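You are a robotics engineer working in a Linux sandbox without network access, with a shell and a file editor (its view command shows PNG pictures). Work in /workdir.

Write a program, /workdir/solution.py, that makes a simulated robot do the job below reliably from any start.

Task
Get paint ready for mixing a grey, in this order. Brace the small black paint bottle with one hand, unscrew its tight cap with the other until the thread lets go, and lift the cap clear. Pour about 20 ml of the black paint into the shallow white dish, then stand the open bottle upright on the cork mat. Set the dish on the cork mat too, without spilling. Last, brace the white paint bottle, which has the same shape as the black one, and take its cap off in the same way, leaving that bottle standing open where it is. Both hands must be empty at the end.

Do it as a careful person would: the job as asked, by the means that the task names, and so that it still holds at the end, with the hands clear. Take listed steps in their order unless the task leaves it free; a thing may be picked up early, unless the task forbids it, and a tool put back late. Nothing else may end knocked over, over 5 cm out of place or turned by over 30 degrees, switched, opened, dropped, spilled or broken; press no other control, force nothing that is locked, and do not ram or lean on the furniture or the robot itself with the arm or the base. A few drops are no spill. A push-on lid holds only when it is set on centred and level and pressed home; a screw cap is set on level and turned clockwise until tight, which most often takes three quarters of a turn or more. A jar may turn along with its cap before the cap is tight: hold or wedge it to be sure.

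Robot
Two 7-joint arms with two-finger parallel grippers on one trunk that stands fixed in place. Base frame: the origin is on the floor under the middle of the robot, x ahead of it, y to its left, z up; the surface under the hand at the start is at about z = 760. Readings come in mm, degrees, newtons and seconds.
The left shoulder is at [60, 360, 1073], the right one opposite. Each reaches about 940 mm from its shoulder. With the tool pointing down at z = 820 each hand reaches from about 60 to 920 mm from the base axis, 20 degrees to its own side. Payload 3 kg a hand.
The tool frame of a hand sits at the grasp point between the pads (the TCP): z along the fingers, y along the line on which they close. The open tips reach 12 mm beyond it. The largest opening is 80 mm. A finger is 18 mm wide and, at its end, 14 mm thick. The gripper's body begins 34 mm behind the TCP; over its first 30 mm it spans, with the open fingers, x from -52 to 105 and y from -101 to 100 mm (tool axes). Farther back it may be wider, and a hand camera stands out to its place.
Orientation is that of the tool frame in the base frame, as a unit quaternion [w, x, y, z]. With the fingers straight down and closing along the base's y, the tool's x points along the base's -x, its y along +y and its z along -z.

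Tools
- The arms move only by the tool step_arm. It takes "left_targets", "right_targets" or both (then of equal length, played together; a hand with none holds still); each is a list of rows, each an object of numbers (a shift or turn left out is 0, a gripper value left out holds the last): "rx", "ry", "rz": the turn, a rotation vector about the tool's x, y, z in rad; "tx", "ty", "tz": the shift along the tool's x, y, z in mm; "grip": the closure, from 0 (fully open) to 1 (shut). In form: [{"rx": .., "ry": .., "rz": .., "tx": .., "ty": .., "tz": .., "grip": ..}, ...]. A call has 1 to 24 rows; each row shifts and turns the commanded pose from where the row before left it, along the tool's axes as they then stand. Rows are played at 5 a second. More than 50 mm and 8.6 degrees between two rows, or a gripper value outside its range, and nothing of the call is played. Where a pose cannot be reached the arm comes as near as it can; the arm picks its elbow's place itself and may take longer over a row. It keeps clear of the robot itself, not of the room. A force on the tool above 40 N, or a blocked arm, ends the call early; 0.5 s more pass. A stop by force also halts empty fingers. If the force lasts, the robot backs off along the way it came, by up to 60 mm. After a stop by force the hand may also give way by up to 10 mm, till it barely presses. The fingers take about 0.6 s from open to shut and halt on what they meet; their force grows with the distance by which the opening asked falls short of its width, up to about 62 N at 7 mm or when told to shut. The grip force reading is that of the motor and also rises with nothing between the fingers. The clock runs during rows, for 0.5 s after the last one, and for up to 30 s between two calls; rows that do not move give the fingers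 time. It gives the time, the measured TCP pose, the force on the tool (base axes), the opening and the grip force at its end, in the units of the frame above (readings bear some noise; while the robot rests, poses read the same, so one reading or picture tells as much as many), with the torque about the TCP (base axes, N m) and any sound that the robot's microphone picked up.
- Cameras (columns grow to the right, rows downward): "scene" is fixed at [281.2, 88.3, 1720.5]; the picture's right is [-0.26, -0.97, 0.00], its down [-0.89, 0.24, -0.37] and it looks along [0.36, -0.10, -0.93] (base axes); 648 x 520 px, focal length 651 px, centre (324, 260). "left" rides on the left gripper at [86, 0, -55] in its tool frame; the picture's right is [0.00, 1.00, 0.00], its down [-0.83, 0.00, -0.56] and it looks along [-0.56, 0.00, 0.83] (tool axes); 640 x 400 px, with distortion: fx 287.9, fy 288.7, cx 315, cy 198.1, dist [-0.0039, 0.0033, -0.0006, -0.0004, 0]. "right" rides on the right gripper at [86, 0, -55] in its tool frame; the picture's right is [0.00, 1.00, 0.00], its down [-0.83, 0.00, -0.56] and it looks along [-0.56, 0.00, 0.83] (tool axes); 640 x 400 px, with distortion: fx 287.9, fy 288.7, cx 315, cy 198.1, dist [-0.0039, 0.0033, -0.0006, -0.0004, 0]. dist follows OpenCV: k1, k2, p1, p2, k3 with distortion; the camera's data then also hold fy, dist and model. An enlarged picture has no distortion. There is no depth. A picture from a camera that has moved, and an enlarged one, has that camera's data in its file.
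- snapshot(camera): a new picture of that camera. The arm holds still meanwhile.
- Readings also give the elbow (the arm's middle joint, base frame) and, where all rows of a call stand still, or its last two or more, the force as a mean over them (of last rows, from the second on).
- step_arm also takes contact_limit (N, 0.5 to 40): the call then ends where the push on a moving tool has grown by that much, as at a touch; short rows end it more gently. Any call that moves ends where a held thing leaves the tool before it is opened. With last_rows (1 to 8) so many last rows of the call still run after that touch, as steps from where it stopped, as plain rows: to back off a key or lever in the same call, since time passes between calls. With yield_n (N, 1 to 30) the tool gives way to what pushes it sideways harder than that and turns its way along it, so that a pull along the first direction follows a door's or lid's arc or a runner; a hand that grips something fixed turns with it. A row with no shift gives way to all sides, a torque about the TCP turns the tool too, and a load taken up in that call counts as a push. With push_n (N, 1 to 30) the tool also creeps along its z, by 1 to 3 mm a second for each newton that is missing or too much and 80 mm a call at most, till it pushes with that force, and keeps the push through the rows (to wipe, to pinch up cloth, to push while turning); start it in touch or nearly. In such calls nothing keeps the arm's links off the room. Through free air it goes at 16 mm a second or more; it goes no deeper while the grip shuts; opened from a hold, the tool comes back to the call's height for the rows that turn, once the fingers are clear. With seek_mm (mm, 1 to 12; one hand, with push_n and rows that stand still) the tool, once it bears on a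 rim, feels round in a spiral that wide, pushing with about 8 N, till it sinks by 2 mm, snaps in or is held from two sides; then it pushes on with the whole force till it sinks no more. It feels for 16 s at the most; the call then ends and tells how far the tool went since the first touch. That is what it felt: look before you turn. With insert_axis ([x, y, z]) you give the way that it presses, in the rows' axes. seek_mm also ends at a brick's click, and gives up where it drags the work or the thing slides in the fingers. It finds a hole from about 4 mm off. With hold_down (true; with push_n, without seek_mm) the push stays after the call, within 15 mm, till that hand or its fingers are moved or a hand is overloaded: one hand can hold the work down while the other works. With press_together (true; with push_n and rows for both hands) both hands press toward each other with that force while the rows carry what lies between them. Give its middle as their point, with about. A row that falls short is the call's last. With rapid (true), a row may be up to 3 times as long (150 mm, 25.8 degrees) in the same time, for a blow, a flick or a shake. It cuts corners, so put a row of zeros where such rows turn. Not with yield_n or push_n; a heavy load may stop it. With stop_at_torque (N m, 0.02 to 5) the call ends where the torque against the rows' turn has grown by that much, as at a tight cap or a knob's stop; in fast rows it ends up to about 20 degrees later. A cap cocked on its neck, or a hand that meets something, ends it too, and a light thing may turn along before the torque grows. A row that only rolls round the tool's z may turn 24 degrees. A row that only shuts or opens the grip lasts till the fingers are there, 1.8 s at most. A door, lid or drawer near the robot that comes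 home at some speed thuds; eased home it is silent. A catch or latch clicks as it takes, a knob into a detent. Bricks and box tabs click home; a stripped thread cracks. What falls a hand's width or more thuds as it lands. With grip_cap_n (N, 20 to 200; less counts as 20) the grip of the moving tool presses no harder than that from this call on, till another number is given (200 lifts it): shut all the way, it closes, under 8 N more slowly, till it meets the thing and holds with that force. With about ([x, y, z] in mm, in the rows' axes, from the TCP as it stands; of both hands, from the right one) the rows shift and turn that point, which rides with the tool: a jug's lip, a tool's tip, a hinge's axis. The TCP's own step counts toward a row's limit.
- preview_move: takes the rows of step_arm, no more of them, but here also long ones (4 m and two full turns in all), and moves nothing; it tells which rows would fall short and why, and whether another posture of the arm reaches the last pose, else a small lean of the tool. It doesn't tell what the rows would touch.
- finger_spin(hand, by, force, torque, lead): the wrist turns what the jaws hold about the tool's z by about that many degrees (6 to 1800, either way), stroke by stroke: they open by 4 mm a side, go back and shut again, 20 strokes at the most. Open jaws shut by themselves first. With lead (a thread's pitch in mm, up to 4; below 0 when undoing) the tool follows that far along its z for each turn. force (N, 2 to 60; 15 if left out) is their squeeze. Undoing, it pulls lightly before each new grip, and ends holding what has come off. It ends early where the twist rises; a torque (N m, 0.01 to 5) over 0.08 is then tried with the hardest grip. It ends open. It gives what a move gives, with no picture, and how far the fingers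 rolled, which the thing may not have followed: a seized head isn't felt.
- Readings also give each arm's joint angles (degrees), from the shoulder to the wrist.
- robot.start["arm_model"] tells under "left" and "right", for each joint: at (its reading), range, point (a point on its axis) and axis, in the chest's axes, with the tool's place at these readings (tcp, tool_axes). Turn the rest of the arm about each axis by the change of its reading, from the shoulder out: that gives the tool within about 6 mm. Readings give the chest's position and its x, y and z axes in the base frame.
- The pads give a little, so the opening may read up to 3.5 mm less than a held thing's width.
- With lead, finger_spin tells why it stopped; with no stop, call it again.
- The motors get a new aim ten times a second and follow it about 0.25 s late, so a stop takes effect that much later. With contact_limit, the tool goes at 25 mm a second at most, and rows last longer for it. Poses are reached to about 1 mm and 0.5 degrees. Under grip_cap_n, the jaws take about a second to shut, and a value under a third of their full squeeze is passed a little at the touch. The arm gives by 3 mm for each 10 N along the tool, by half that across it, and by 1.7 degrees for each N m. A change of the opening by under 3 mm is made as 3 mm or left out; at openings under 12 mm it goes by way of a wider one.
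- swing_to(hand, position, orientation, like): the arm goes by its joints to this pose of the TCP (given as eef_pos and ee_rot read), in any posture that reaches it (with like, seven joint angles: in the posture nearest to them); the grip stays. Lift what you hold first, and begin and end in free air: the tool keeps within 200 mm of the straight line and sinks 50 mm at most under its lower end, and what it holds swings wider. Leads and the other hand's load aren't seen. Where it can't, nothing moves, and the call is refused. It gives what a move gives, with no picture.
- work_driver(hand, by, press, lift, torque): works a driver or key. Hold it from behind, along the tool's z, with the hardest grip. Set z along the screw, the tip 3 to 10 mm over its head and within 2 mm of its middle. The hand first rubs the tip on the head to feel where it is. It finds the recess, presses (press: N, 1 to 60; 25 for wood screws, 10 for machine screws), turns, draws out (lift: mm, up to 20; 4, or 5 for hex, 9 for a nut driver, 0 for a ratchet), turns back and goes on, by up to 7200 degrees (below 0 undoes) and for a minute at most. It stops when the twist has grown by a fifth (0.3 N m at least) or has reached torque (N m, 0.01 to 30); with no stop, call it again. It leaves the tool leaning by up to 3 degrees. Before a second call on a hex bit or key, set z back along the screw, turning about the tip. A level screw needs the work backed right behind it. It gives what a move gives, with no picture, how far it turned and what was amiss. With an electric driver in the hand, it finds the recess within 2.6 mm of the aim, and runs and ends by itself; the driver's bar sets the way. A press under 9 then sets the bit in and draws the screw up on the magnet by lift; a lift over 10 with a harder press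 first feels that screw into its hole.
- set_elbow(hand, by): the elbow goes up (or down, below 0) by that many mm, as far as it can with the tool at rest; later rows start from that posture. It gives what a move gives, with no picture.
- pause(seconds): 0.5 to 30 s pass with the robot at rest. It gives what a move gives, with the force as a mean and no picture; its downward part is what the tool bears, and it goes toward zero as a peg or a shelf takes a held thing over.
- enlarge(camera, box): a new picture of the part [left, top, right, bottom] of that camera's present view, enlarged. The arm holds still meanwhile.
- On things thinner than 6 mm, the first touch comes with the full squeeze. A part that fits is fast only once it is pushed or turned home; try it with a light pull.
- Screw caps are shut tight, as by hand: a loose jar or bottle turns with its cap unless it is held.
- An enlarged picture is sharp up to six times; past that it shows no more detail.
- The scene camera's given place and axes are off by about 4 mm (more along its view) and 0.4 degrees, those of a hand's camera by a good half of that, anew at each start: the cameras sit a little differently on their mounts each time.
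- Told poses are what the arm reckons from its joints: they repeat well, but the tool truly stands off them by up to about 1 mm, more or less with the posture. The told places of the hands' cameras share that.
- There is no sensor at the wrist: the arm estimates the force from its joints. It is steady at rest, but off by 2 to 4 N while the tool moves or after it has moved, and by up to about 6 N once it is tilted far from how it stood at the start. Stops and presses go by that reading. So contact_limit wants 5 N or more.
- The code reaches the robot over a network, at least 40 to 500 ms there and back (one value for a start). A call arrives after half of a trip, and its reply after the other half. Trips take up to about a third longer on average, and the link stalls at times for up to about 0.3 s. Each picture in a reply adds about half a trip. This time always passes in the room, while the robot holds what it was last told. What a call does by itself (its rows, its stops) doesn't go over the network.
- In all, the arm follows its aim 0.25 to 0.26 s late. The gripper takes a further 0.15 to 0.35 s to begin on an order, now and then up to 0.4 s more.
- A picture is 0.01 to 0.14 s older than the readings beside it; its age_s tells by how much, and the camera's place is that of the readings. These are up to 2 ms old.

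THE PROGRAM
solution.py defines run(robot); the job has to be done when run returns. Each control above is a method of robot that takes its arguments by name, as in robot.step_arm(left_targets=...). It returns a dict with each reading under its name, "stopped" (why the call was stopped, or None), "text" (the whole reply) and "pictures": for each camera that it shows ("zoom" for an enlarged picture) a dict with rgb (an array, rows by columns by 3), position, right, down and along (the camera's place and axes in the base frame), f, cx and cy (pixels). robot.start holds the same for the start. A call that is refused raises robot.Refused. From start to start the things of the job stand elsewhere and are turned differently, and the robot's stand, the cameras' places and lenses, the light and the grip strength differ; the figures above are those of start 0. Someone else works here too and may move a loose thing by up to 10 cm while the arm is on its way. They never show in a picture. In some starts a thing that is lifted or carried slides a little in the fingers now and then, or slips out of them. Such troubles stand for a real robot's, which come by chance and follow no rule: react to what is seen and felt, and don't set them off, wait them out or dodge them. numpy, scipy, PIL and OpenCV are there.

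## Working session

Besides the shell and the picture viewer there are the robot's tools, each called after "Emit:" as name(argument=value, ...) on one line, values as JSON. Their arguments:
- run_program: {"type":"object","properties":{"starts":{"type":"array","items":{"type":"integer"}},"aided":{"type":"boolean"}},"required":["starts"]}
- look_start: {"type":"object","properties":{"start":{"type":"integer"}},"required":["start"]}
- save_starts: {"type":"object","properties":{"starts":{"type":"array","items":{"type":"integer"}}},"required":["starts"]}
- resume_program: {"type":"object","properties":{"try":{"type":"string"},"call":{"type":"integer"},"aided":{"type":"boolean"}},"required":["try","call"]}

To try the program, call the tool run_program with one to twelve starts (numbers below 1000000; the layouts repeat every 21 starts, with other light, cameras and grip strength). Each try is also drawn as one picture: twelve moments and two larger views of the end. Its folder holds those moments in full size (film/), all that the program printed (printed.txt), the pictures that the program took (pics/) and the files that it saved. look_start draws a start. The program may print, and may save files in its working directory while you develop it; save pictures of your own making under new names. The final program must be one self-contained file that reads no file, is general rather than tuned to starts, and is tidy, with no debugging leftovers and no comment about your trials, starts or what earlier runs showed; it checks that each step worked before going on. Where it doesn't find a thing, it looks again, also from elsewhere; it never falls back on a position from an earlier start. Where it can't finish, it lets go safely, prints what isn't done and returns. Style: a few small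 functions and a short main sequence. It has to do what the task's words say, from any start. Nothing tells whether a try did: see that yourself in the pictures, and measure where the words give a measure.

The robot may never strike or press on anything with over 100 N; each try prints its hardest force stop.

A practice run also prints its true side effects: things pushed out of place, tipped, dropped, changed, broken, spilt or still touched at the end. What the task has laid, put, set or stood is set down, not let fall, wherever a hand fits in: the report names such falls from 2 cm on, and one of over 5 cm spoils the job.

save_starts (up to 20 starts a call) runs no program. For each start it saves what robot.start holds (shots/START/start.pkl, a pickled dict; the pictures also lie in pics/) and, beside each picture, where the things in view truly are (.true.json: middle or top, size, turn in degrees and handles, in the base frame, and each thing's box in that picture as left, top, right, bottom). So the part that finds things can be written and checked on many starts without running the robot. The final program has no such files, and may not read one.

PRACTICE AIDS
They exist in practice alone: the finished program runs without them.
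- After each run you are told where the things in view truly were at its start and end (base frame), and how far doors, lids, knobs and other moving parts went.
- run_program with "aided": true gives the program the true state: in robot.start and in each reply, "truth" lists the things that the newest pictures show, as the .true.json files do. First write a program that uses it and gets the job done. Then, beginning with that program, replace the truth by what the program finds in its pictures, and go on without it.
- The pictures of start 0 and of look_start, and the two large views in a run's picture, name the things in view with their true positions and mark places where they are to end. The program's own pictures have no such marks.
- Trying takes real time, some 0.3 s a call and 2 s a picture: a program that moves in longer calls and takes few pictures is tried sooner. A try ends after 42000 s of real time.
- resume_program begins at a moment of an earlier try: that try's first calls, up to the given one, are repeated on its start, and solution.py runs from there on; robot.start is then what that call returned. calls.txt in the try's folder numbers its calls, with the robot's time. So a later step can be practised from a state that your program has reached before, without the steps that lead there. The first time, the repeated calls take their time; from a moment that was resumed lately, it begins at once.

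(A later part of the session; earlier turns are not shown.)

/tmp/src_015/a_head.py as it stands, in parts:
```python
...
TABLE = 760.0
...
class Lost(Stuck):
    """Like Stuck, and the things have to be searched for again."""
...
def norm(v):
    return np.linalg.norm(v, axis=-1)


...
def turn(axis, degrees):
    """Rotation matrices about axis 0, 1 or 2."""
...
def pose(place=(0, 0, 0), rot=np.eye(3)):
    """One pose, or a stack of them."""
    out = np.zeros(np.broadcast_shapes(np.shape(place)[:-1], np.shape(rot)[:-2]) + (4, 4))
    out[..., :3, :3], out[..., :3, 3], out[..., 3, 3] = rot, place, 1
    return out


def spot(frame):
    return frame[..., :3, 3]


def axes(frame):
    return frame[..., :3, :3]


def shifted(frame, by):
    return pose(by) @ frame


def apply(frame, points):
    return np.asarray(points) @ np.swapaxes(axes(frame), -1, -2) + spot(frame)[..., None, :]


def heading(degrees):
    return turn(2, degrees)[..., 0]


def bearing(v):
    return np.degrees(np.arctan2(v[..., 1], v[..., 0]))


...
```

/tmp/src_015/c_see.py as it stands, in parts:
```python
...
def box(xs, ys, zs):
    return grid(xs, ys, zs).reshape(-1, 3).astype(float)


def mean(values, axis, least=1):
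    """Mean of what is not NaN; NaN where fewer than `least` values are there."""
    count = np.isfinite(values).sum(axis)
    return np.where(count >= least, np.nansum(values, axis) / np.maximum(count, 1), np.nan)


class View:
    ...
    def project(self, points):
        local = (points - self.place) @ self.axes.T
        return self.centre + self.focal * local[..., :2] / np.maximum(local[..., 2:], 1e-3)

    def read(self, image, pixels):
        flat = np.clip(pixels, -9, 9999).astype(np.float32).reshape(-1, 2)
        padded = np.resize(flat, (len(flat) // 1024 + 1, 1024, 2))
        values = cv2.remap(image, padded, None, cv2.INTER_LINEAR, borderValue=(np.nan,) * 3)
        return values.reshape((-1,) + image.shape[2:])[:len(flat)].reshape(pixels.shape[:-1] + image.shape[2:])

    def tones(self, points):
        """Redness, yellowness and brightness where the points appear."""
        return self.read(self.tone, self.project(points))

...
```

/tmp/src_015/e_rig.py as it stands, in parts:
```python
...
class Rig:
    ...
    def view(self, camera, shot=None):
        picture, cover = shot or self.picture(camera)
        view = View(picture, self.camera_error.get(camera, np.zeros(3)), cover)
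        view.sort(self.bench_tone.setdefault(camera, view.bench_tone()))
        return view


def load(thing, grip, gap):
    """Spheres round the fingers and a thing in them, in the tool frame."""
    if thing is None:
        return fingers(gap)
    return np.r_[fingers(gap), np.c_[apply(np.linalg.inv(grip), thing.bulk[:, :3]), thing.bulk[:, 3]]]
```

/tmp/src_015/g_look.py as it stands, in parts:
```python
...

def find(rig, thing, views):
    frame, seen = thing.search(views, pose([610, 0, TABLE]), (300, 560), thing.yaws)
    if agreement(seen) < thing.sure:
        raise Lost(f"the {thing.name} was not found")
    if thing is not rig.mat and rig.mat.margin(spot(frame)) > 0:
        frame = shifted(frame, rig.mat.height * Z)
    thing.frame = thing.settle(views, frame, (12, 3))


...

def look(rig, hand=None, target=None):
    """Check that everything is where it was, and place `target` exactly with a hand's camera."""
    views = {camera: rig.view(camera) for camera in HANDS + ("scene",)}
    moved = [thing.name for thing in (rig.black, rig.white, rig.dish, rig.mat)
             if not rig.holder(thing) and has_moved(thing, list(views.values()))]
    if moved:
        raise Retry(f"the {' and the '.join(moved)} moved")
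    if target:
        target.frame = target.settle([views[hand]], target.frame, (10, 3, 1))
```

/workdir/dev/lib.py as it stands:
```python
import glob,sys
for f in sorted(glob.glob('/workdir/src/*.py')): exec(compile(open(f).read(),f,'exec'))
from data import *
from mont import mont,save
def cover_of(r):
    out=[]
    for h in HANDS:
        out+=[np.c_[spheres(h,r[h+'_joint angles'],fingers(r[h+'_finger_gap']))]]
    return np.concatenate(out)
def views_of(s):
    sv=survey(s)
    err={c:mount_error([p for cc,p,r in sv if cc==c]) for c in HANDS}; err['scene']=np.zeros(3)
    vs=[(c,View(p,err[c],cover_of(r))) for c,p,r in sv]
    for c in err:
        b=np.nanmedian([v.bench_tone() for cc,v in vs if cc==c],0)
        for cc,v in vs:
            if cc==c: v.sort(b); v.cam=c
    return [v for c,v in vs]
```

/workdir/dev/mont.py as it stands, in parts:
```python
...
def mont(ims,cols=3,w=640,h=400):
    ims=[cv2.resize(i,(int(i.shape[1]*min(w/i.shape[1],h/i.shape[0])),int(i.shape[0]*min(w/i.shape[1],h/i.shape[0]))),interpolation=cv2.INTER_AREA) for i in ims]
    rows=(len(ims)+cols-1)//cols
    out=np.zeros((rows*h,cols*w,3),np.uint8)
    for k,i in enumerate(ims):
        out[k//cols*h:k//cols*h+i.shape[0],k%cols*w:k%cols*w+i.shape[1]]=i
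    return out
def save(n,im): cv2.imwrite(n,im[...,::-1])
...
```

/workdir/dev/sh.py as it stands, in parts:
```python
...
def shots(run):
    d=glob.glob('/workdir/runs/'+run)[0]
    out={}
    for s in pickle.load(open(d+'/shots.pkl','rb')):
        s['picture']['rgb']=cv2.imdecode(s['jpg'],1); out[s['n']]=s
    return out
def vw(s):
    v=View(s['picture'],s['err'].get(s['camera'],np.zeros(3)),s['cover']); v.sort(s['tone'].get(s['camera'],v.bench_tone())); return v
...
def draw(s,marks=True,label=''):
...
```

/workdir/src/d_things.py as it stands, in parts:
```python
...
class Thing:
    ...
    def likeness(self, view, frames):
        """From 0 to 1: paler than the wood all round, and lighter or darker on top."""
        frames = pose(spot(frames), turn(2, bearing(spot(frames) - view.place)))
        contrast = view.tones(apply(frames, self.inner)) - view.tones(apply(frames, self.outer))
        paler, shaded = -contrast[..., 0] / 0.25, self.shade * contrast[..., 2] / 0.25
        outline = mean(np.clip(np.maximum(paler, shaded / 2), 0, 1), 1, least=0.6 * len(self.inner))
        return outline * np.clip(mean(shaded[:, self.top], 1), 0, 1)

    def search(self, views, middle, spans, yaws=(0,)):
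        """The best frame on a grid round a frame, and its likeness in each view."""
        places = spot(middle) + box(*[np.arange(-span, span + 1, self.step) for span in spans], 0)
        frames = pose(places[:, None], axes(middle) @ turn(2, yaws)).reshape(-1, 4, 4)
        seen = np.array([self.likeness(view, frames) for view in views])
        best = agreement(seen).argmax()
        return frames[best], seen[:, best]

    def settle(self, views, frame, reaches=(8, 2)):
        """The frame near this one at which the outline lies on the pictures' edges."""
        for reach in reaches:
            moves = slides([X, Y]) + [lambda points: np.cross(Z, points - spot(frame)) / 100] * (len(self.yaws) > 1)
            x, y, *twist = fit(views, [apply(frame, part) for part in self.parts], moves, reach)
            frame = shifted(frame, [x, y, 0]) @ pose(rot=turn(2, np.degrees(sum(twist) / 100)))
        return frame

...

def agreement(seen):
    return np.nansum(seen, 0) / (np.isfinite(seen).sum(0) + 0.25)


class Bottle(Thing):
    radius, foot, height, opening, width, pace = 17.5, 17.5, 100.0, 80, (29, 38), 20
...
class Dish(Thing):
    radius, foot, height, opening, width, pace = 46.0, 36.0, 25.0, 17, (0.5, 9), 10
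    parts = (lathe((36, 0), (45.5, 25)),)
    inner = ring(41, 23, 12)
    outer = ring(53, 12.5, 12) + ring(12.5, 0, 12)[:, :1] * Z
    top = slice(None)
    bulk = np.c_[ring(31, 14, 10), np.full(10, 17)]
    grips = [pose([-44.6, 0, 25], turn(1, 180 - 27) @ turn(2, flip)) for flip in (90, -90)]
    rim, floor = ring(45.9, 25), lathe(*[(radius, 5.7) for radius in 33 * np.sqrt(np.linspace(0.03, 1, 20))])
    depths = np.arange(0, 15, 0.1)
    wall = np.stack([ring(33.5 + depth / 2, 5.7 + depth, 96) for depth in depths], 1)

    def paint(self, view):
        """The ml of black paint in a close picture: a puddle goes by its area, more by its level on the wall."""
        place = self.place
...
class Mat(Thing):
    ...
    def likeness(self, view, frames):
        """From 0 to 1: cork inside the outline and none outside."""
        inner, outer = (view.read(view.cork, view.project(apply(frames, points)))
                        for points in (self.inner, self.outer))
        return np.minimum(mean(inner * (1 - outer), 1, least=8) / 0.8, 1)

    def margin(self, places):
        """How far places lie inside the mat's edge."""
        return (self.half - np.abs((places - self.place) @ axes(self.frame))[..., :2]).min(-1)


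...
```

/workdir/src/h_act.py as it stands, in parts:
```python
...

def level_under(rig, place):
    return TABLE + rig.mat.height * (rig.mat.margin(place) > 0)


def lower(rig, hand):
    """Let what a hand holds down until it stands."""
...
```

```bash
cd /workdir; grep -v "swing_to\|\] plan \| look " runs/017_start65/log.txt | sed 's/ q \[[^]]*\]//' | cut -c1-190 | sed -n '4,22p;44,100p' | grep -v "^$"
```

```text
[17 23s] survey {'bl': [590.1, 172.6, 760.0], 'wh': [578.2, -271.8, 760.0], 'di': [399.2, -149.0, 760.0], 'co': [695.4, -135.2, 760.0]} cpu 4.3
[17 23s] plan_uncapping black bottle ('left pitch 8 cost 1064 [[590.0, 173.0, 760.0, -70.0], [590.0, 173.0, 778.0, -70.0], [576.0, 146.0, 778.0, -74.0], [563.0, 120.0, 778.0, -95.0], [563.0,
[18 34s]    step_arm l 3  0.0 [470.7, 433.3, 1116.4] F [-0.1, -1.0, -0.5] gap 80.0  
[24 41s]    step_arm l 8   [569.6, 229.2, 813.1] F [-1.3, 1.3, 0.2] gap 80.0  
[28 43s]    step_arm l 5   [589.8, 173.7, 813.0] F [0.3, -0.2, -0.3] gap 80.0  
[32 46s]    step_arm l 3  1.0 [589.6, 173.8, 813.0] F [0.0, -0.7, -0.4] gap 33.2  
[32 46s] take black bottle   cpu 0.3
[33 48s]    step_arm l 8   [562.4, 119.7, 830.9] F [0.0, 0.5, 0.0] gap 33.6  
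[34 50s]    step_arm l 13 {'contact_limit': 6}  [562.6, 119.9, 830.9] F [0.9, 1.6, 0.1] gap 33.6 stopped in row 3 (left hand): the force on the tool changed by as much as was asked; the comm
[34 50s] lower   cpu 0.0
[35 52s]    step_arm l 3  0.0 [562.6, 119.9, 830.9] F [0.8, 1.2, 0.1] gap 80.0  
[36 53s]    step_arm l 4   [562.7, 120.1, 813.1] F [-0.4, 0.2, 1.8] gap 80.0  
[37 55s]    step_arm l 3  1.0 [562.8, 120.2, 813.0] F [0.1, -0.2, 1.7] gap 34.0  
[37 55s] stand   cpu 0.0
[38 57s]    step_arm r 3  0.525 [470.7, -433.3, 1116.3] F [0.5, -1.3, 0.5] gap 37.6  
[43 67s]    step_arm r 6   [556.6, 97.4, 896.8] F [1.3, 0.6, 1.5] gap 37.6  
[44 69s]    step_arm r 5   [562.4, 119.9, 858.0] F [2.4, -0.6, 0.4] gap 37.6  
[45 71s]    step_arm r 3  1.0 [562.1, 119.9, 858.1] F [1.2, -0.3, 1.0] gap 22.4  
[46 73s]    step_arm r 8   [562.9, 118.8, 858.9] F [3.8, 2.3, 0.0] gap 22.4  
[68 120s]    step_arm r 6   [554.5, 29.5, 898.3] F [0.8, 0.2, 0.5] gap 22.4  
[68 120s] unscrew    cpu 0.4
[68 120s] take cap   cpu 0.0
[69 123s]    step_arm r 8   [464.7, 51.0, 792.0] F [1.0, -1.0, 0.9] gap 22.4  
[70 125s]    step_arm r 13 {'contact_limit': 6}  [465.3, 51.7, 775.2] F [1.7, -1.0, 2.4] gap 22.4 stopped in row 11 (right hand): the force on the tool changed by as much as was asked; the c
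[70 125s] lower   cpu 0.0
[71 127s]    step_arm r 3  0.525 [465.3, 51.7, 775.2] F [1.6, -0.9, 2.3] gap 38.4  
[71 127s] let_go   cpu 0.0
[72 130s]    step_arm r 8   [471.3, 29.7, 903.9] F [1.1, 0.0, 0.0] gap 38.4  
[77 134s] take black bottle   cpu 0.0
[78 146s]    step_arm l 10   [526.0, -5.0, 831.6] F [-0.7, 2.5, 6.7] gap 25.6  
[79 149s]    step_arm l 3  0.0 [525.6, -5.2, 831.5] F [0.5, 0.9, 1.3] gap 80.0  
[79 149s] let_go   cpu 0.0
[79 149s] RECOVER Lost the black bottle slipped out
[80 151s]    step_arm l 9   [516.9, 54.1, 950.4] F [-1.2, -0.4, -0.9] gap 80.0  
[83 157s]    step_arm r 3  0.0 [470.4, -432.5, 1116.0] F [1.6, -1.4, 1.0] gap 80.0  
[90 168s]    step_arm l 3  0.0 [470.7, 433.6, 1116.0] F [-0.2, 0.2, 0.2] gap 80.0  
[97 176s] survey {'bl': [525.6, 19.9, 760.0], 'wh': [578.1, -271.6, 760.0], 'di': [398.9, -149.4, 760.0], 'co': [694.9, -135.4, 760.0]} cpu 3.9
[98 200s]    step_arm r 3  0.0 [493.1, -435.6, 1110.3] F [0.8, -1.3, -0.1] gap 80.0  
[104 207s]    step_arm r 8   [495.8, 72.2, 814.6] F [-0.7, -0.9, -1.6] gap 80.0  
[108 209s]    step_arm r 5   [525.5, 19.6, 814.8] F [-0.2, -0.9, -2.3] gap 80.0  
[112 212s]    step_arm r 3  1.0 [525.8, 19.5, 814.7] F [-0.7, -0.9, -1.7] gap 33.6  
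[112 212s] take black bottle   cpu 0.4
[113 215s]    step_arm r 11   [408.7, -62.7, 834.0] F [2.2, -1.7, 1.3] gap 33.6  
[115 216s]    step_arm r 13 {'contact_limit': 6}  [408.5, -62.7, 834.0] F [-0.3, -2.8, -2.3] gap 33.6 stopped in row 3 (right hand): the force on the tool changed by as much as was asked; th
[115 216s] lower   cpu 0.0
[116 218s]    step_arm r 3  0.0 [408.7, -62.7, 834.0] F [0.3, -2.9, -2.6] gap 80.0  
[117 220s]    step_arm r 4   [408.7, -63.3, 815.1] F [-1.0, -2.9, -1.6] gap 80.0  
[118 222s]    step_arm r 3  1.0 [408.8, -63.2, 815.0] F [-0.7, -2.9, -1.7] gap 33.6  
[118 222s] stand   cpu 0.0
[119 222s]    step_arm r 1   [408.9, -62.4, 832.9] F [-1.0, -3.9, -3.8] gap 33.6  
[119 222s] check_grip   cpu 0.2
[123 226s]    step_arm r 10   [413.8, -101.7, 828.9] F [-1.0, -0.6, -1.6] gap 33.6  
[127 228s]    step_arm r 2   [415.8, -102.2, 826.2] F [-1.2, -1.1, -1.5] gap 33.6  
[129 229s] gauge   0.00 ml tilt 45.0 [] cpu 0.0
[130 230s]    step_arm r 1   [415.8, -102.4, 826.1] F [-1.3, -1.0, -1.7] gap 33.6  
[132 233s] gauge   0.00 ml tilt 45.0 [] cpu 0.1
[133 234s]    step_arm r 2   [417.1, -102.5, 824.2] F [-0.5, -0.6, -0.7] gap 33.6  
[135 237s] gauge   0.00 ml tilt 50.0 [] cpu 0.1
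[136 239s]    step_arm r 2   [417.8, -102.4, 822.0] F [0.0, -0.2, -1.2] gap 33.6  
[138 242s] gauge   0.00 ml tilt 55.0 [] cpu 0.0
[139 243s]    step_arm r 2   [419.2, -103.5, 819.7] F [-0.2, -1.2, -1.3] gap 33.6  
[141 246s] gauge   0.11 ml tilt 60.0 [] cpu 0.1
[142 248s]    step_arm r 1   [419.3, -102.6, 818.7] F [-0.2, -1.5, -0.4] gap 33.6  
[144 251s] gauge   0.00 ml tilt 65.0 [] cpu 0.1
[145 252s]    step_arm r 1   [419.4, -101.9, 817.5] F [0.1, -0.2, -0.6] gap 33.6  
[147 255s] gauge   0.00 ml tilt 70.0 [] cpu 0.1
[148 256s]    step_arm r 1   [419.6, -102.4, 816.3] F [-0.3, 0.8, -0.1] gap 33.6  
[150 259s] gauge   0.00 ml tilt 75.0 [] cpu 0.1
[151 260s]    step_arm r 1   [419.6, -102.7, 816.5] F [1.2, -0.4, 0.0] gap 33.6  
[153 264s] gauge   0.00 ml tilt 80.0 [] cpu 0.1
[154 265s]    step_arm r 1   [419.5, -103.9, 816.7] F [0.5, -0.3, -0.6] gap 33.6  
[156 268s] gauge   1.10 ml tilt 85.0 [] cpu 0.1
[157 269s]    step_arm r 1   [419.1, -104.7, 817.4] F [0.0, -0.5, 0.0] gap 33.6  
[159 272s] gauge   9.91 ml tilt 90.0 [] cpu 0.1
[160 274s]    step_arm r 4   [419.9, -102.0, 818.1] F [-0.1, -0.4, -1.0] gap 33.6  
[162 277s] gauge   15.75 ml tilt 70.0 [] cpu 0.1
```

```bash
cd /workdir; grep -v "swing_to\|\] plan \| look " runs/017_start73/log.txt | sed 's/ q \[[^]]*\]//' | cut -c1-250 | grep -B2 -A4 "contact_limit': 6" | head -50
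```

```text
[32 43s] take black bottle   cpu 0.4
[33 45s]    step_arm r 5   [530.1, -48.4, 831.1] F [-3.3, -3.8, 3.5] gap 33.6  
[34 46s]    step_arm r 13 {'contact_limit': 6}  [530.4, -48.5, 831.0] F [-3.7, -4.5, 4.8] gap 33.6 stopped in row 3 (right hand): the force on the tool changed by as much as was asked; the commanded pose now lies on the row's line, as far along as th
[34 46s] lower   cpu 0.0
[35 48s]    step_arm r 3  0.0 [530.3, -48.5, 831.0] F [-3.5, -4.3, 4.6] gap 79.9  
[36 49s]    step_arm r 4   [530.4, -47.7, 812.8] F [-3.5, -3.9, 2.6] gap 79.9  
[37 51s]    step_arm r 3  1.0 [530.5, -47.8, 812.8] F [-3.3, -3.8, 2.9] gap 33.8  
--
[57 98s] take cap   cpu 0.0
[58 101s]    step_arm l 12   [508.0, 220.9, 791.8] F [-2.4, -0.3, 0.8] gap 22.6  
[59 104s]    step_arm l 13 {'contact_limit': 6}  [508.2, 221.1, 775.6] F [-2.3, -0.1, 1.1] gap 22.6 stopped in row 11 (left hand): the force on the tool changed by as much as was asked; the commanded pose now lies on the row's line, as far along as t
[59 104s] lower   cpu 0.0
[60 106s]    step_arm l 3  0.525 [508.2, 221.1, 775.6] F [-2.2, -0.6, -0.1] gap 37.7  
[60 106s] let_go   cpu 0.0
[61 108s]    step_arm l 8   [514.7, 242.3, 904.0] F [-0.8, -1.2, -1.0] gap 37.7  
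[66 112s] take black bottle   cpu 0.0
[67 122s]    step_arm r 6   [560.8, 8.2, 830.9] F [-2.7, -3.2, 3.4] gap 33.8  
[68 123s]    step_arm r 13 {'contact_limit': 6}  [560.8, 8.2, 830.9] F [-3.1, -3.3, 4.0] gap 33.8 stopped in row 3 (right hand): the force on the tool changed by as much as was asked; the commanded pose now lies on the row's line, as far along as the
[68 123s] lower   cpu 0.0
[69 125s]    step_arm r 3  0.0 [560.8, 8.2, 830.9] F [-2.8, -3.3, 3.8] gap 79.9  
[69 125s] let_go   cpu 0.0
[70 128s]    step_arm r 9   [537.9, -48.2, 950.3] F [-2.9, -3.7, 2.6] gap 79.9  
--
[151 234s] check_grip   cpu 0.1
[152 236s]    step_arm l 6   [688.1, 29.8, 832.9] F [-2.1, -2.4, -1.7] gap 33.8  
[156 239s]    step_arm l 9 {'contact_limit': 6}  [688.6, 29.8, 822.9] F [-1.7, -2.1, 0.7] gap 33.8 stopped in row 8 (left hand): the force on the tool changed by as much as was asked; the commanded pose now lies on the row's line, as far along as the
[156 239s] lower   cpu 0.0
[157 241s]    step_arm l 3  0.0 [687.8, 29.8, 822.9] F [-1.3, -2.6, 1.1] gap 79.7  
[157 241s] let_go   cpu 0.0
[158 243s]    step_arm l 9   [645.4, -11.7, 942.0] F [-1.4, -3.4, -1.2] gap 79.7  
--
[180 267s] check_grip   cpu 0.1
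[181 270s]    step_arm r 13   [699.3, -121.1, 802.7] F [-1.0, -1.4, -1.9] gap 3.6  
[185 273s]    step_arm r 9 {'contact_limit': 6}  [700.0, -121.1, 792.9] F [-1.4, -2.0, -0.9] gap 3.6 stopped in row 8 (right hand): the force on the tool changed by as much as was asked; the commanded pose now lies on the row's line, as far along as 
[185 273s] lower   cpu 0.0
[186 274s]    step_arm r 3  0.7875 [700.0, -121.1, 792.9] F [-1.7, -1.7, -0.9] gap 17.5  
[186 274s] let_go   cpu 0.0
[187 277s]    step_arm r 8   [704.3, -140.4, 922.4] F [-1.9, -1.5, -0.9] gap 17.5  
--
[228 342s] take cap   cpu 0.0
[229 345s]    step_arm r 12   [557.9, -352.6, 792.8] F [-0.9, -1.8, -2.6] gap 22.3  
[230 348s]    step_arm r 13 {'contact_limit': 6}  [558.3, -352.2, 775.4] F [-1.3, -1.7, -1.9] gap 22.3 stopped in row 11 (right hand): the force on the tool changed by as much as was asked; the commanded pose now lies on the row's line, as far along 
[230 348s] lower   cpu 0.0
[231 349s]    step_arm r 3  0.525 [558.3, -352.2, 775.4] F [-1.2, -1.6, -2.1] gap 38.4  
[231 349s] let_go   cpu 0.0
[232 351s]    step_arm r 8   [575.8, -366.6, 904.2] F [-1.0, -0.6, -2.8] gap 38.4  
```

```bash
cd /workdir/dev; export OMP_NUM_THREADS=1; python - <<'E'
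from sh import *
S=shots('017_start70')
ns=[n for n in S if 178<n<192]; print(ns)
ims=[]
d=Dish('d')
for n in ns:
    s=S[n]; v=vw(s); P=np.array([745,-59,768.])
    c=v.project(P+12*Z); r=int(110*v.focal[0]/norm(v.place-P))
    im=cv2.resize(cv2.getRectSubPix(s['picture']['rgb'],(2*r,2*r),tuple(map(float,c))),(330,330),interpolation=cv2.INTER_CUBIC)
    print(n,s['camera'],[d.likeness(v,pose([745,-59,z])[None]).round(2) for z in (760,768)], d.search([v],pose([745,-59,760]),(20,20))[1].round(2), d.search([v],pose([745,-59,768]),(20,20))[1].round(2))
    ims.append(im)
vs=[vw(S[n]) for n in ns]
for z in (760,768):
    f,seen=d.search(vs,pose([610,0,z]),(300,560)); print(z,spot(f),seen.round(2),agreement(seen))
save('/tmp/m.png',mont(ims,3,330,330))
E
```

```text
[180, 182, 184, 187, 189, 191]
180 right [array([0.83]), array([0.54])] [0.83] [0.85]
182 right [array([1.]), array([0.31])] [1.] [1.]
184 right [array([0.]), array([0.86])] [0.83] [0.86]
187 left [array([0.]), array([0.84])] [0.62] [0.84]
189 left [array([0.]), array([nan])] [0.14] [nan]
191 left [array([0.]), array([1.])] [1.] [1.]
760 [ 910. -385.  760.] [ nan 0.83  nan  nan  nan  nan] 0.6664778137207031
768 [745. -60. 768.] [0.48 0.65 0.86 0.84  nan 1.  ] 0.7308047762503376
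```

View /tmp/m.png

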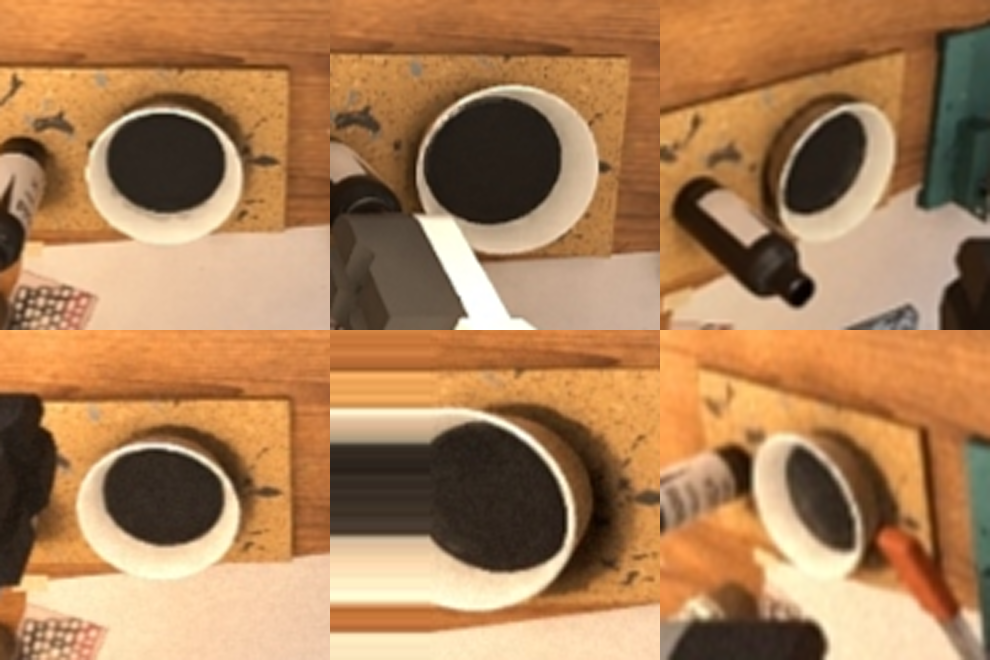

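```bash
cd /workdir; for r in 63 66 74; do echo == $r; grep "look\|RECOVER\|survey" runs/017_start$r/log.txt | sed "s/{'bl.*'co'/co/" | cut -c1-100 | grep -B1 -A1 "mat moved"; done; cd dev; export OMP_NUM_THREADS=1; python - <<'E'
from sh import *
import re
ims=[]
for r in (63,66,74):
    S=shots('017_start%d'%r); L=open('/workdir/runs/017_start%d/log.txt'%r).read()
    for n in [int(x) for x in re.findall(r'\[(\d+) \d+s\] RECOVER Retry the cork',L)][:2]:
        ss=[S[k] for k in (n-2,n-1,n)]; vs=[vw(s) for s in ss]; m=Mat('m'); f=ss[0]['frames']['cork mat']
        a,here=m.search(vs,f,(9,9)); b,there=m.search(vs,f,(120,120))
        print(r,n,spot(f).round(),here.round(2),spot(b).round(),there.round(2))
        if len(ims)<9: ims+=[draw(s) for s in ss]
save('/tmp/m.png',mont(ims,3,480,300))
E
```

```text
== 63
[154 208s] look co: [743.1, -38.5, 760.0]} cpu 0.1
[161 217s] RECOVER Retry the cork mat moved
[165 219s] look co: [742.5, -38.6, 760.0]} cpu 0.1
== 66
[153 250s] look co: [693.0, -84.0, 760.0]} cpu 0.1
[159 256s] RECOVER Retry the cork mat moved
[163 259s] look co: [701.2, -92.4, 760.0]} cpu 0.1
== 74
[17 21s] survey co: [696.1, -34.0, 760.0]} cpu 4.6
[24 37s] RECOVER Retry the cork mat moved
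[34 56s] RECOVER Retry the cork mat moved
[44 74s] look  black bottle co: [696.0, -30.8, 760.0]} cpu 0.1
--
[98 155s] look co: [696.0, -30.8, 760.0]} cpu 0.1
[103 162s] RECOVER Retry the cork mat moved
[108 164s] look co: [700.2, -62.0, 760.0]} cpu 0.1
--
[199 281s] look co: [700.2, -62.0, 760.0]} cpu 0.1
[209 293s] RECOVER Retry the cork mat moved
[216 302s] look  black bottle co: [696.6, -30.9, 760.0]} cpu 0.1
63 161 [743. -38. 760.] [ nan  nan 0.88] [740. -42. 760.] [nan nan  1.]
66 159 [693. -84. 760.] [0.61  nan  nan] [708. -87. 760.] [ nan  nan 0.77]
74 24 [696. -34. 760.] [ nan 0.62  nan] [693. -28. 760.] [ nan 0.77 0.85]
74 34 [696. -31. 760.] [ nan 0.59  nan] [684. -43. 760.] [nan 0.7 nan]
```

View /tmp/m.png

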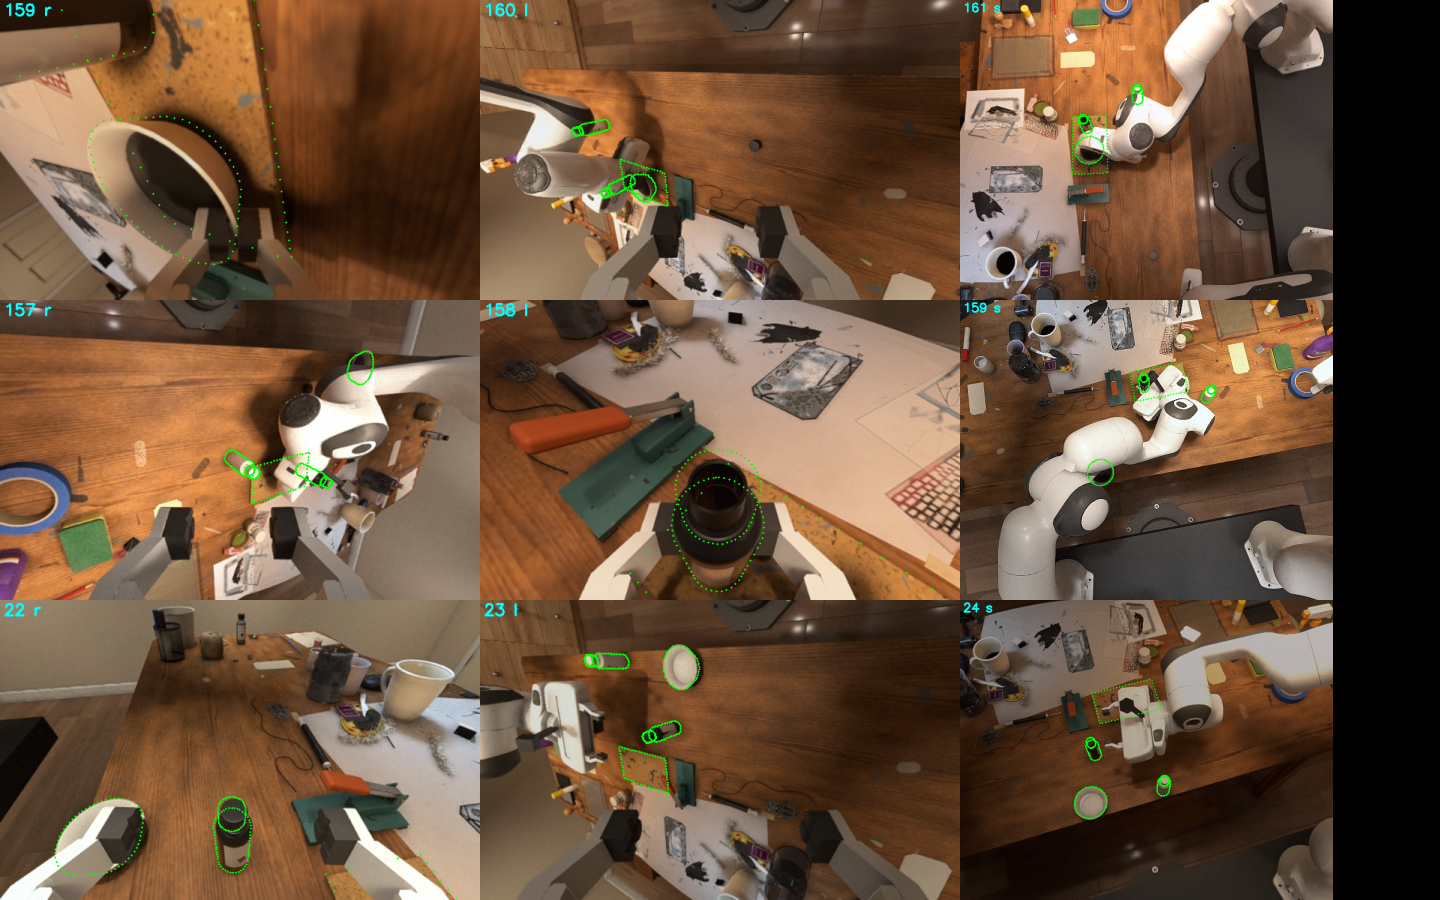

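```bash
cd /workdir; python - <<'E'
def sub(path, old, new):
    s=open(path).read(); assert s.count(old)==1,(path,old,s.count(old)); open(path,'w').write(s.replace(old,new))
sub('src/d_things.py','''    def search(self, views, middle, spans, yaws=(0,)):
        """The best frame on a grid round a frame, and its likeness in each view."""
        places = spot(middle) + box(*[np.arange(-span, span + 1, self.step) for span in spans], 0)
        frames = pose(places[:, None], axes(middle) @ turn(2, yaws)).reshape(-1, 4, 4)
        seen = np.array([self.likeness(view, frames) for view in views])
        best = agreement(seen).argmax()
        return frames[best], seen[:, best]

''','')
sub('src/d_things.py','''def agreement(seen):
    return np.nansum(seen, 0) / (np.isfinite(seen).sum(0) + 0.25)


''','')
sub('src/h_act.py','''def level_under(rig, place):
    return TABLE + rig.mat.height * (rig.mat.margin(place) > 0)


''','')
s=open('src/g_look.py').read()
a=s.index('def find(rig'); b=s.index('def look(rig')
s=s[:a]+'''def level_under(rig, places):
    return TABLE + rig.mat.height * (rig.mat.margin(places) > 0)


def agreement(seen):
    return np.nansum(seen, 0) / (np.isfinite(seen).sum(0) + 0.25)


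def search(rig, thing, views, middle, spans, yaws=(0,)):
    """The best frame for a thing on a grid round a frame, and its likeness in each view."""
    places = spot(middle) + box(*[np.arange(-span, span + 1, thing.step) for span in spans], 0)
    if thing is not rig.mat:
        places[:, 2] = level_under(rig, places)
    frames = pose(places[:, None], axes(middle) @ turn(2, yaws)).reshape(-1, 4, 4)
    seen = np.array([thing.likeness(view, frames) for view in views])
    best = agreement(seen).argmax()
    return frames[best], seen[:, best]


def find(rig, thing, views):
    """Search near the place where a thing was last seen, then all over the bench."""
    areas = [(thing.frame, (120, 120), 0.6)] if thing.frame is not None else []
    for middle, spans, sure in areas + [(pose([610, 0, TABLE]), (300, 560), thing.sure)]:
        frame, seen = search(rig, thing, views, middle, spans, thing.yaws)
        if agreement(seen) > sure:
            thing.frame = thing.settle(views, frame, (12, 3))
            return
    raise Lost(f"the {thing.name} was not found")


def has_moved(rig, thing, views):
    """Follow a thing if it is no longer where it was."""
    _, here = search(rig, thing, views, thing.frame, (thing.step, thing.step))
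    if np.isnan(here).all() or np.nanmax(here) > 0.85:
        return False
    frame, there = search(rig, thing, views, thing.frame, (120, 120))
    if agreement(there) > max(0.66, agreement(here) + 0.16) and norm(spot(frame) - thing.place) > 2 * thing.step:
        thing.frame = thing.settle(views, frame)
        return True
    if (here < 0.3).sum() > 1 and np.nanmax(here) < 0.5:
        raise Lost(f"the {thing.name} is not where it was")
    return False


'''+s[b:]
s=s.replace('has_moved(thing, list','has_moved(rig, thing, list')
open('src/g_look.py','w').write(s)
E
cat > dev/t17.py <<'E'
"""Dish likeness variants on surveys (empty) and on looks at the filled dish."""
from sh import *
import types
def mk(kind):
    class D(Dish):
        def likeness(self, view, frames):
            frames = pose(spot(frames), turn(2, bearing(spot(frames) - view.place)))
            contrast = view.tones(apply(frames, self.inner)) - view.tones(apply(frames, self.outer))
            paler, shaded = -contrast[..., 0] / 0.25, self.shade * contrast[..., 2] / 0.25
            outline = mean(np.clip(np.maximum(paler, shaded / 2), 0, 1), 1, least=0.6 * len(self.inner))
            if kind=='mean': t=mean(shaded,1)
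            if kind=='far': t=mean(shaded[:,[0,1,2,3,9,10,11]],1)
            if kind=='far5': t=mean(shaded[:,[0,1,2,10,11]],1)
            if kind=='clip': t=mean(np.clip(shaded,0,1.5),1)
            if kind=='clip2': t=mean(np.clip(shaded,-.5,2),1)
            return outline*np.clip(t,0,1)
    return D('d')
K=['mean','far','far5','clip','clip2']
def score(d,vs,rig,P,span):
    places=np.r_[P[:2],0]+box(*[np.arange(-s,s+1,5) for s in span],0) if span[0]<200 else [610,0,0]+box(*[np.arange(-s,s+1,5) for s in span],0)
    if span[0]<200: places[:,:2]+=[2,-2]
    places[:,2]=level_under(rig,places)
    A=agreement(np.array([d.likeness(v,pose(places)) for v in vs])); near=norm((places-P)[:,:2])<12; far=norm((places-P)[:,:2])>25
    return A[near].max(),A[far].max()
out={k:[] for k in ('survey','filled','empty')}
for d in sorted(glob.glob('/workdir/runs/01[57]*')):
    S=shots(d.split('/')[-1]); ns=sorted(S); L=open(d+'/log.txt').read()
    import re
    g=[int(x) for x in re.findall(r'\[(\d+) \d+s\] gauge',L)]
    rig=types.SimpleNamespace(mat=Mat('m')); f0=S[ns[7]]['frames']; rig.mat.frame=f0['cork mat']
    vs=[]
    for n in ns[:6]:
        S[n]['err']=S[ns[7]]['err']; S[n]['tone']=S[ns[7]]['tone']; vs.append(vw(S[n]))
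    out['survey'].append([score(mk(k),vs,rig,spot(f0['dish']),(300,560)) for k in K])
    looks=[n for n in ns[8:] if S[n]['camera']=='scene' and n-2 in S and S[n-2]['camera']=='right' and S[n-1]['camera']=='left' and 'dish' not in S[n]['held'].values()]
    for key,sel in (('filled',[n for n in looks if n>g[-1]][::2]),('empty',[n for n in looks if n<g[0]][::3])):
        for n in sel:
            vs=[vw(S[k]) for k in (n-2,n-1,n)]
            out[key].append([score(mk(k),vs,rig,spot(S[n]['frames']['dish']),(120,120)) for k in K])
pickle.dump(out,open('/tmp/t17.pkl','wb'))
for key,a in out.items():
    a=np.array(a); print(key,len(a))
    for i,k in enumerate(K): print('  ',k,'true',np.percentile(a[:,i,0],[0,5,25,50]).round(2),'false',np.percentile(a[:,i,1],[50,75,95,100]).round(2),'margin',np.percentile(a[:,i,0]-a[:,i,1],[0,5,25]).round(2))
E
cd dev; export OMP_NUM_THREADS=1; time python t17.py
```

```text
survey 21
   mean true [0.93 0.94 0.95 0.95] false [0.67 0.7  0.76 0.79] margin [0.16 0.17 0.25]
   far true [0.93 0.94 0.95 0.95] false [0.67 0.69 0.7  0.74] margin [0.21 0.25 0.27]
   far5 true [0.93 0.94 0.95 0.95] false [0.62 0.67 0.71 0.72] margin [0.23 0.24 0.28]
   clip true [0.93 0.94 0.95 0.95] false [0.65 0.7  0.75 0.75] margin [0.2  0.21 0.26]
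   clip2 true [0.93 0.94 0.95 0.95] false [0.67 0.7  0.76 0.79] margin [0.16 0.17 0.25]
filled 133
   mean true [0.   0.51 0.8  0.82] false [0.46 0.49 0.58 0.7 ] margin [-0.48 -0.03  0.28]
   far true [0.   0.66 0.8  0.84] false [0.42 0.49 0.57 0.7 ] margin [-0.48  0.14  0.34]
   far5 true [0.   0.66 0.8  0.84] false [0.42 0.48 0.58 0.7 ] margin [-0.48  0.16  0.33]
   clip true [0.   0.64 0.76 0.8 ] false [0.39 0.44 0.57 0.7 ] margin [-0.42  0.17  0.32]
   clip2 true [0.   0.65 0.77 0.8 ] false [0.42 0.47 0.57 0.7 ] margin [-0.48  0.16  0.31]
empty 53
   mean true [0.   0.   0.84 0.89] false [0.36 0.42 0.47 0.53] margin [-0.53 -0.34  0.43]
   far true [0.   0.   0.84 0.89] false [0.31 0.37 0.47 0.63] margin [-0.63 -0.27  0.49]
   far5 true [0.   0.   0.84 0.89] false [0.32 0.38 0.47 0.63] margin [-0.63 -0.35  0.48]
   clip true [0.   0.   0.84 0.89] false [0.29 0.34 0.39 0.52] margin [-0.52 -0.28  0.52]
   clip2 true [0.   0.   0.84 0.89] false [0.31 0.36 0.43 0.53] margin [-0.53 -0.3   0.49]
real	0m54.253s
user	0m53.505s
sys	0m3.842s
```

```bash
cd /workdir; python - <<'E'
def sub(path, old, new):
    s=open(path).read(); assert s.count(old)==1,(path,old,s.count(old)); open(path,'w').write(s.replace(old,new))
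sub('src/d_things.py','''    top = slice(None)
''','''    top = range(-3, 4)  # the far half, which paint does not hide
''')
E
cat > dev/t18.py <<'E'
"""has_moved: false alarms and detections over the stored looks."""
from sh import *
import types,re,collections
rng=np.random.default_rng(0); R=collections.defaultdict(collections.Counter); rec=[]
for d in sorted(glob.glob('/workdir/runs/01[57]*'))[int(sys.argv[1])::2]:
    run=d.split('/')[-1]; S=shots(run); ns=sorted(S); L=open(d+'/log.txt').read()
    rig=types.SimpleNamespace(mat=Mat('m')); M=rig.mat.frame=S[ns[7]]['frames']['cork mat']
    stop=min([int(x) for x in re.findall(r'\[(\d+) \d+s\] RECOVER Lost the dish',L)]+[9999])
    looks=[n for n in ns[8:] if n<stop and S[n]['camera']=='scene' and n-2 in S and S[n-2]['camera']=='right' and S[n-1]['camera']=='left']
    for n in looks:
        vs=[vw(S[k]) for k in (n-2,n-1,n)]; s=S[n]
        for name,th in (('black bottle',Bottle('b',-1)),('white bottle',Bottle('w')),('dish',Dish('d')),('cork mat',rig.mat)):
            if name in s['held'].values(): continue
            true=M if th is rig.mat else s['frames'][name]
            for shift in (0,rng.uniform(30,100)):
                th.frame=shifted(true,shift*heading(rng.uniform(0,360)))
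                if th is not rig.mat: th.frame[2,3]=level_under(rig,th.place)
                f0=th.frame; _,here=search(rig,th,vs,f0,(th.step,th.step)); fr,there=search(rig,th,vs,f0,(120,120))
                try: o='moved' if has_moved(rig,th,vs) else 'stay'
                except Retry: o='lost'
                err=norm((th.place-spot(true))[:2])
                if o=='moved': o+='_ok' if err<8 else '_BAD'
                R[name,shift>0][o]+=1; rec.append((run,n,name,shift,o,here,there,norm(spot(fr)-spot(f0)),norm((spot(fr)-spot(true))[:2]),err))
                rig.mat.frame=M
pickle.dump(rec,open('/tmp/t18_%s.pkl'%sys.argv[1],'wb'))
E
cat > dev/t19.py <<'E'
import pickle,collections,numpy as np
rec=sum([pickle.load(open('/tmp/t18_%d.pkl'%i,'rb')) for i in (0,1)],[])
R=collections.defaultdict(collections.Counter)
for r in rec: R[r[2],r[3]>0][r[4]]+=1
for k in sorted(R): print(k,dict(R[k]))
for r in rec:
    if r[3]==0 and r[4]!='stay' or r[4]=='moved_BAD' and r[2]!='cork mat': print(r[0],r[1],r[2],'%.0f'%r[3],r[4],r[5].round(2),r[6].round(2),'%.0f %.0f %.0f'%r[7:])
E
cd dev; export OMP_NUM_THREADS=1; time (python t18.py 0 & python t18.py 1; wait); python t19.py
```

```text
('black bottle', False) {'stay': 330}
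('black bottle', True) {'moved_ok': 286, 'stay': 31, 'moved_BAD': 13}
('cork mat', False) {'stay': 437, 'moved_BAD': 2}
('cork mat', True) {'moved_ok': 361, 'moved_BAD': 3, 'lost': 27, 'stay': 48}
('dish', False) {'stay': 418}
('dish', True) {'moved_ok': 372, 'stay': 44, 'moved_BAD': 1, 'lost': 1}
('white bottle', False) {'stay': 419}
('white bottle', True) {'moved_ok': 358, 'stay': 50, 'moved_BAD': 9, 'lost': 2}
015_start48 170 black bottle 35 moved_BAD [0.35  nan 0.  ] [0.99 0.99 1.  ] 38 3 9
015_start48 190 black bottle 52 moved_BAD [ 0. nan nan] [ 1. nan nan] 62 17 15
015_start48 252 white bottle 36 moved_BAD [0.4 0.  0. ] [1.   0.92 1.  ] 32 5 10
015_start55 106 cork mat 0 moved_BAD [ nan 0.59  nan] [ nan 0.83  nan] 22 22 20
015_start57 82 black bottle 49 moved_BAD [ nan 0.   0.05] [ nan 0.9  0.97] 55 7 8
015_start60 216 white bottle 96 moved_BAD [nan  0. nan] [ nan 0.85  nan] 93 11 9
017_start66 83 dish 41 moved_BAD [0.03  nan  nan] [ 1. nan nan] 40 11 13
017_start73 83 black bottle 49 moved_BAD [0.   0.51 0.  ] [nan  1.  1.] 57 10 11
015_start54 27 white bottle 42 moved_BAD [ nan 0.01  nan] [ nan 0.89  nan] 34 12 22
015_start56 67 white bottle 100 moved_BAD [ nan 0.09 0.53] [nan  1.  1.] 102 11 10
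015_start56 123 white bottle 82 moved_BAD [0.05 0.   0.03] [nan  1.  1.] 90 12 10
015_start59 188 black bottle 95 moved_BAD [0.36  nan 0.  ] [0.99  nan 0.92] 89 12 12
015_start59 192 black bottle 36 moved_BAD [ nan  nan 0.68] [0.99  nan 0.83] 46 14 11
017_start63 25 white bottle 79 moved_BAD [ nan  nan 0.01] [nan nan  1.] 67 16 8
017_start63 81 white bottle 72 moved_BAD [ nan  nan 0.01] [nan nan  1.] 83 15 8
017_start63 146 white bottle 82 moved_BAD [ nan  nan 0.03] [nan nan  1.] 72 15 9
017_start70 155 black bottle 87 moved_BAD [0.21 0.   0.  ] [1. 1. 1.] 88 12 10
017_start70 161 black bottle 47 moved_BAD [0.   0.33 0.11] [0.94 1.   1.  ] 56 12 11
017_start70 165 black bottle 38 moved_BAD [ nan 0.   0.64] [nan  1.  1.] 45 8 11
017_start70 169 black bottle 85 moved_BAD [ nan 0.07 0.  ] [ nan 1.   0.99] 71 14 11
017_start74 102 cork mat 0 moved_BAD [ nan 0.56  nan] [ nan 0.85  nan] 75 75 75
017_start74 220 black bottle 82 moved_BAD [ nan 0.07  nan] [nan  1.  1.] 82 4 8
017_start74 251 black bottle 79 moved_BAD [nan  0. nan] [nan  1.  1.] 79 8 11
017_start74 290 black bottle 37 moved_BAD [ nan 0.62 0.74] [nan  1.  1.] 29 8 10
017_start74 296 white bottle 63 moved_BAD [0.   0.05 0.03] [1. 1. 1.] 66 9 9
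real	0m58.000s
user	1m42.288s
sys	0m1.262s
```

```bash
cd /workdir/dev; python - <<'E'
import pickle,collections,numpy as np
rec=sum([pickle.load(open('/tmp/t18_%d.pkl'%i,'rb')) for i in (0,1)],[])
ag=lambda s: np.nansum(s)/(np.isfinite(s).sum()+.25)
for name in ('cork mat','dish','black bottle','white bottle'):
    step=9 if 'mat' in name else 5
    R=[r for r in rec if r[2]==name and not np.isnan(r[5]).all() and np.nanmax(r[5])<=.85]
    c=sorted([(round(ag(r[6])-ag(r[5]),2),round(ag(r[6]),2),int(r[7])) for r in R if r[3]==0 and r[7]>2*step])[::-1][:8]
    print(name,'still: (gain, there, dist)',[tuple(map(float,x)) for x in c])
    print('   lost-ish still',sorted([round(float(np.nanmax(r[5])),2) for r in R if r[3]==0 and np.isfinite(r[5]).sum()>1])[:6])
    for t,m in ((.66,.16),(.66,.25),(.66,.3),(.7,.25),(.7,.3)):
        f=lambda r: ag(r[6])>max(t,ag(r[5])+m) and r[7]>2*step
        print('   ',t,m,'false',sum(f(r) for r in R if r[3]==0),'hit',sum(f(r) for r in R if r[3]>0))
E
```

```text
cork mat still: (gain, there, dist) [(0.23, 0.68, 75.0), (0.19, 0.66, 21.0), (0.19, 0.58, 30.0), (0.16, 0.69, 39.0), (0.13, 0.53, 30.0), (0.09, 0.59, 119.0), (0.06, 0.33, 19.0), (0.03, 0.53, 84.0)]
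   lost-ish still [0.59, 0.63, 0.66, 0.67, 0.7, 0.71]
    0.66 0.16 false 2 hit 364
    0.66 0.25 false 0 hit 355
    0.66 0.3 false 0 hit 338
    0.7 0.25 false 0 hit 313
    0.7 0.3 false 0 hit 301
dish still: (gain, there, dist) [(0.3, 0.55, 11.0), (0.06, 0.57, 11.0), (0.03, 0.6, 100.0), (0.03, 0.57, 14.0)]
   lost-ish still []
    0.66 0.16 false 0 hit 373
    0.66 0.25 false 0 hit 373
    0.66 0.3 false 0 hit 373
    0.7 0.25 false 0 hit 370
    0.7 0.3 false 0 hit 370
black bottle still: (gain, there, dist) [(0.14, 0.8, 18.0)]
   lost-ish still []
    0.66 0.16 false 0 hit 299
    0.66 0.25 false 0 hit 298
    0.66 0.3 false 0 hit 295
    0.7 0.25 false 0 hit 298
    0.7 0.3 false 0 hit 295
white bottle still: (gain, there, dist) [(0.04, 0.69, 11.0), (0.0, 0.62, 14.0)]
   lost-ish still []
    0.66 0.16 false 0 hit 367
    0.66 0.25 false 0 hit 366
    0.66 0.3 false 0 hit 366
    0.7 0.25 false 0 hit 365
    0.7 0.3 false 0 hit 365
```

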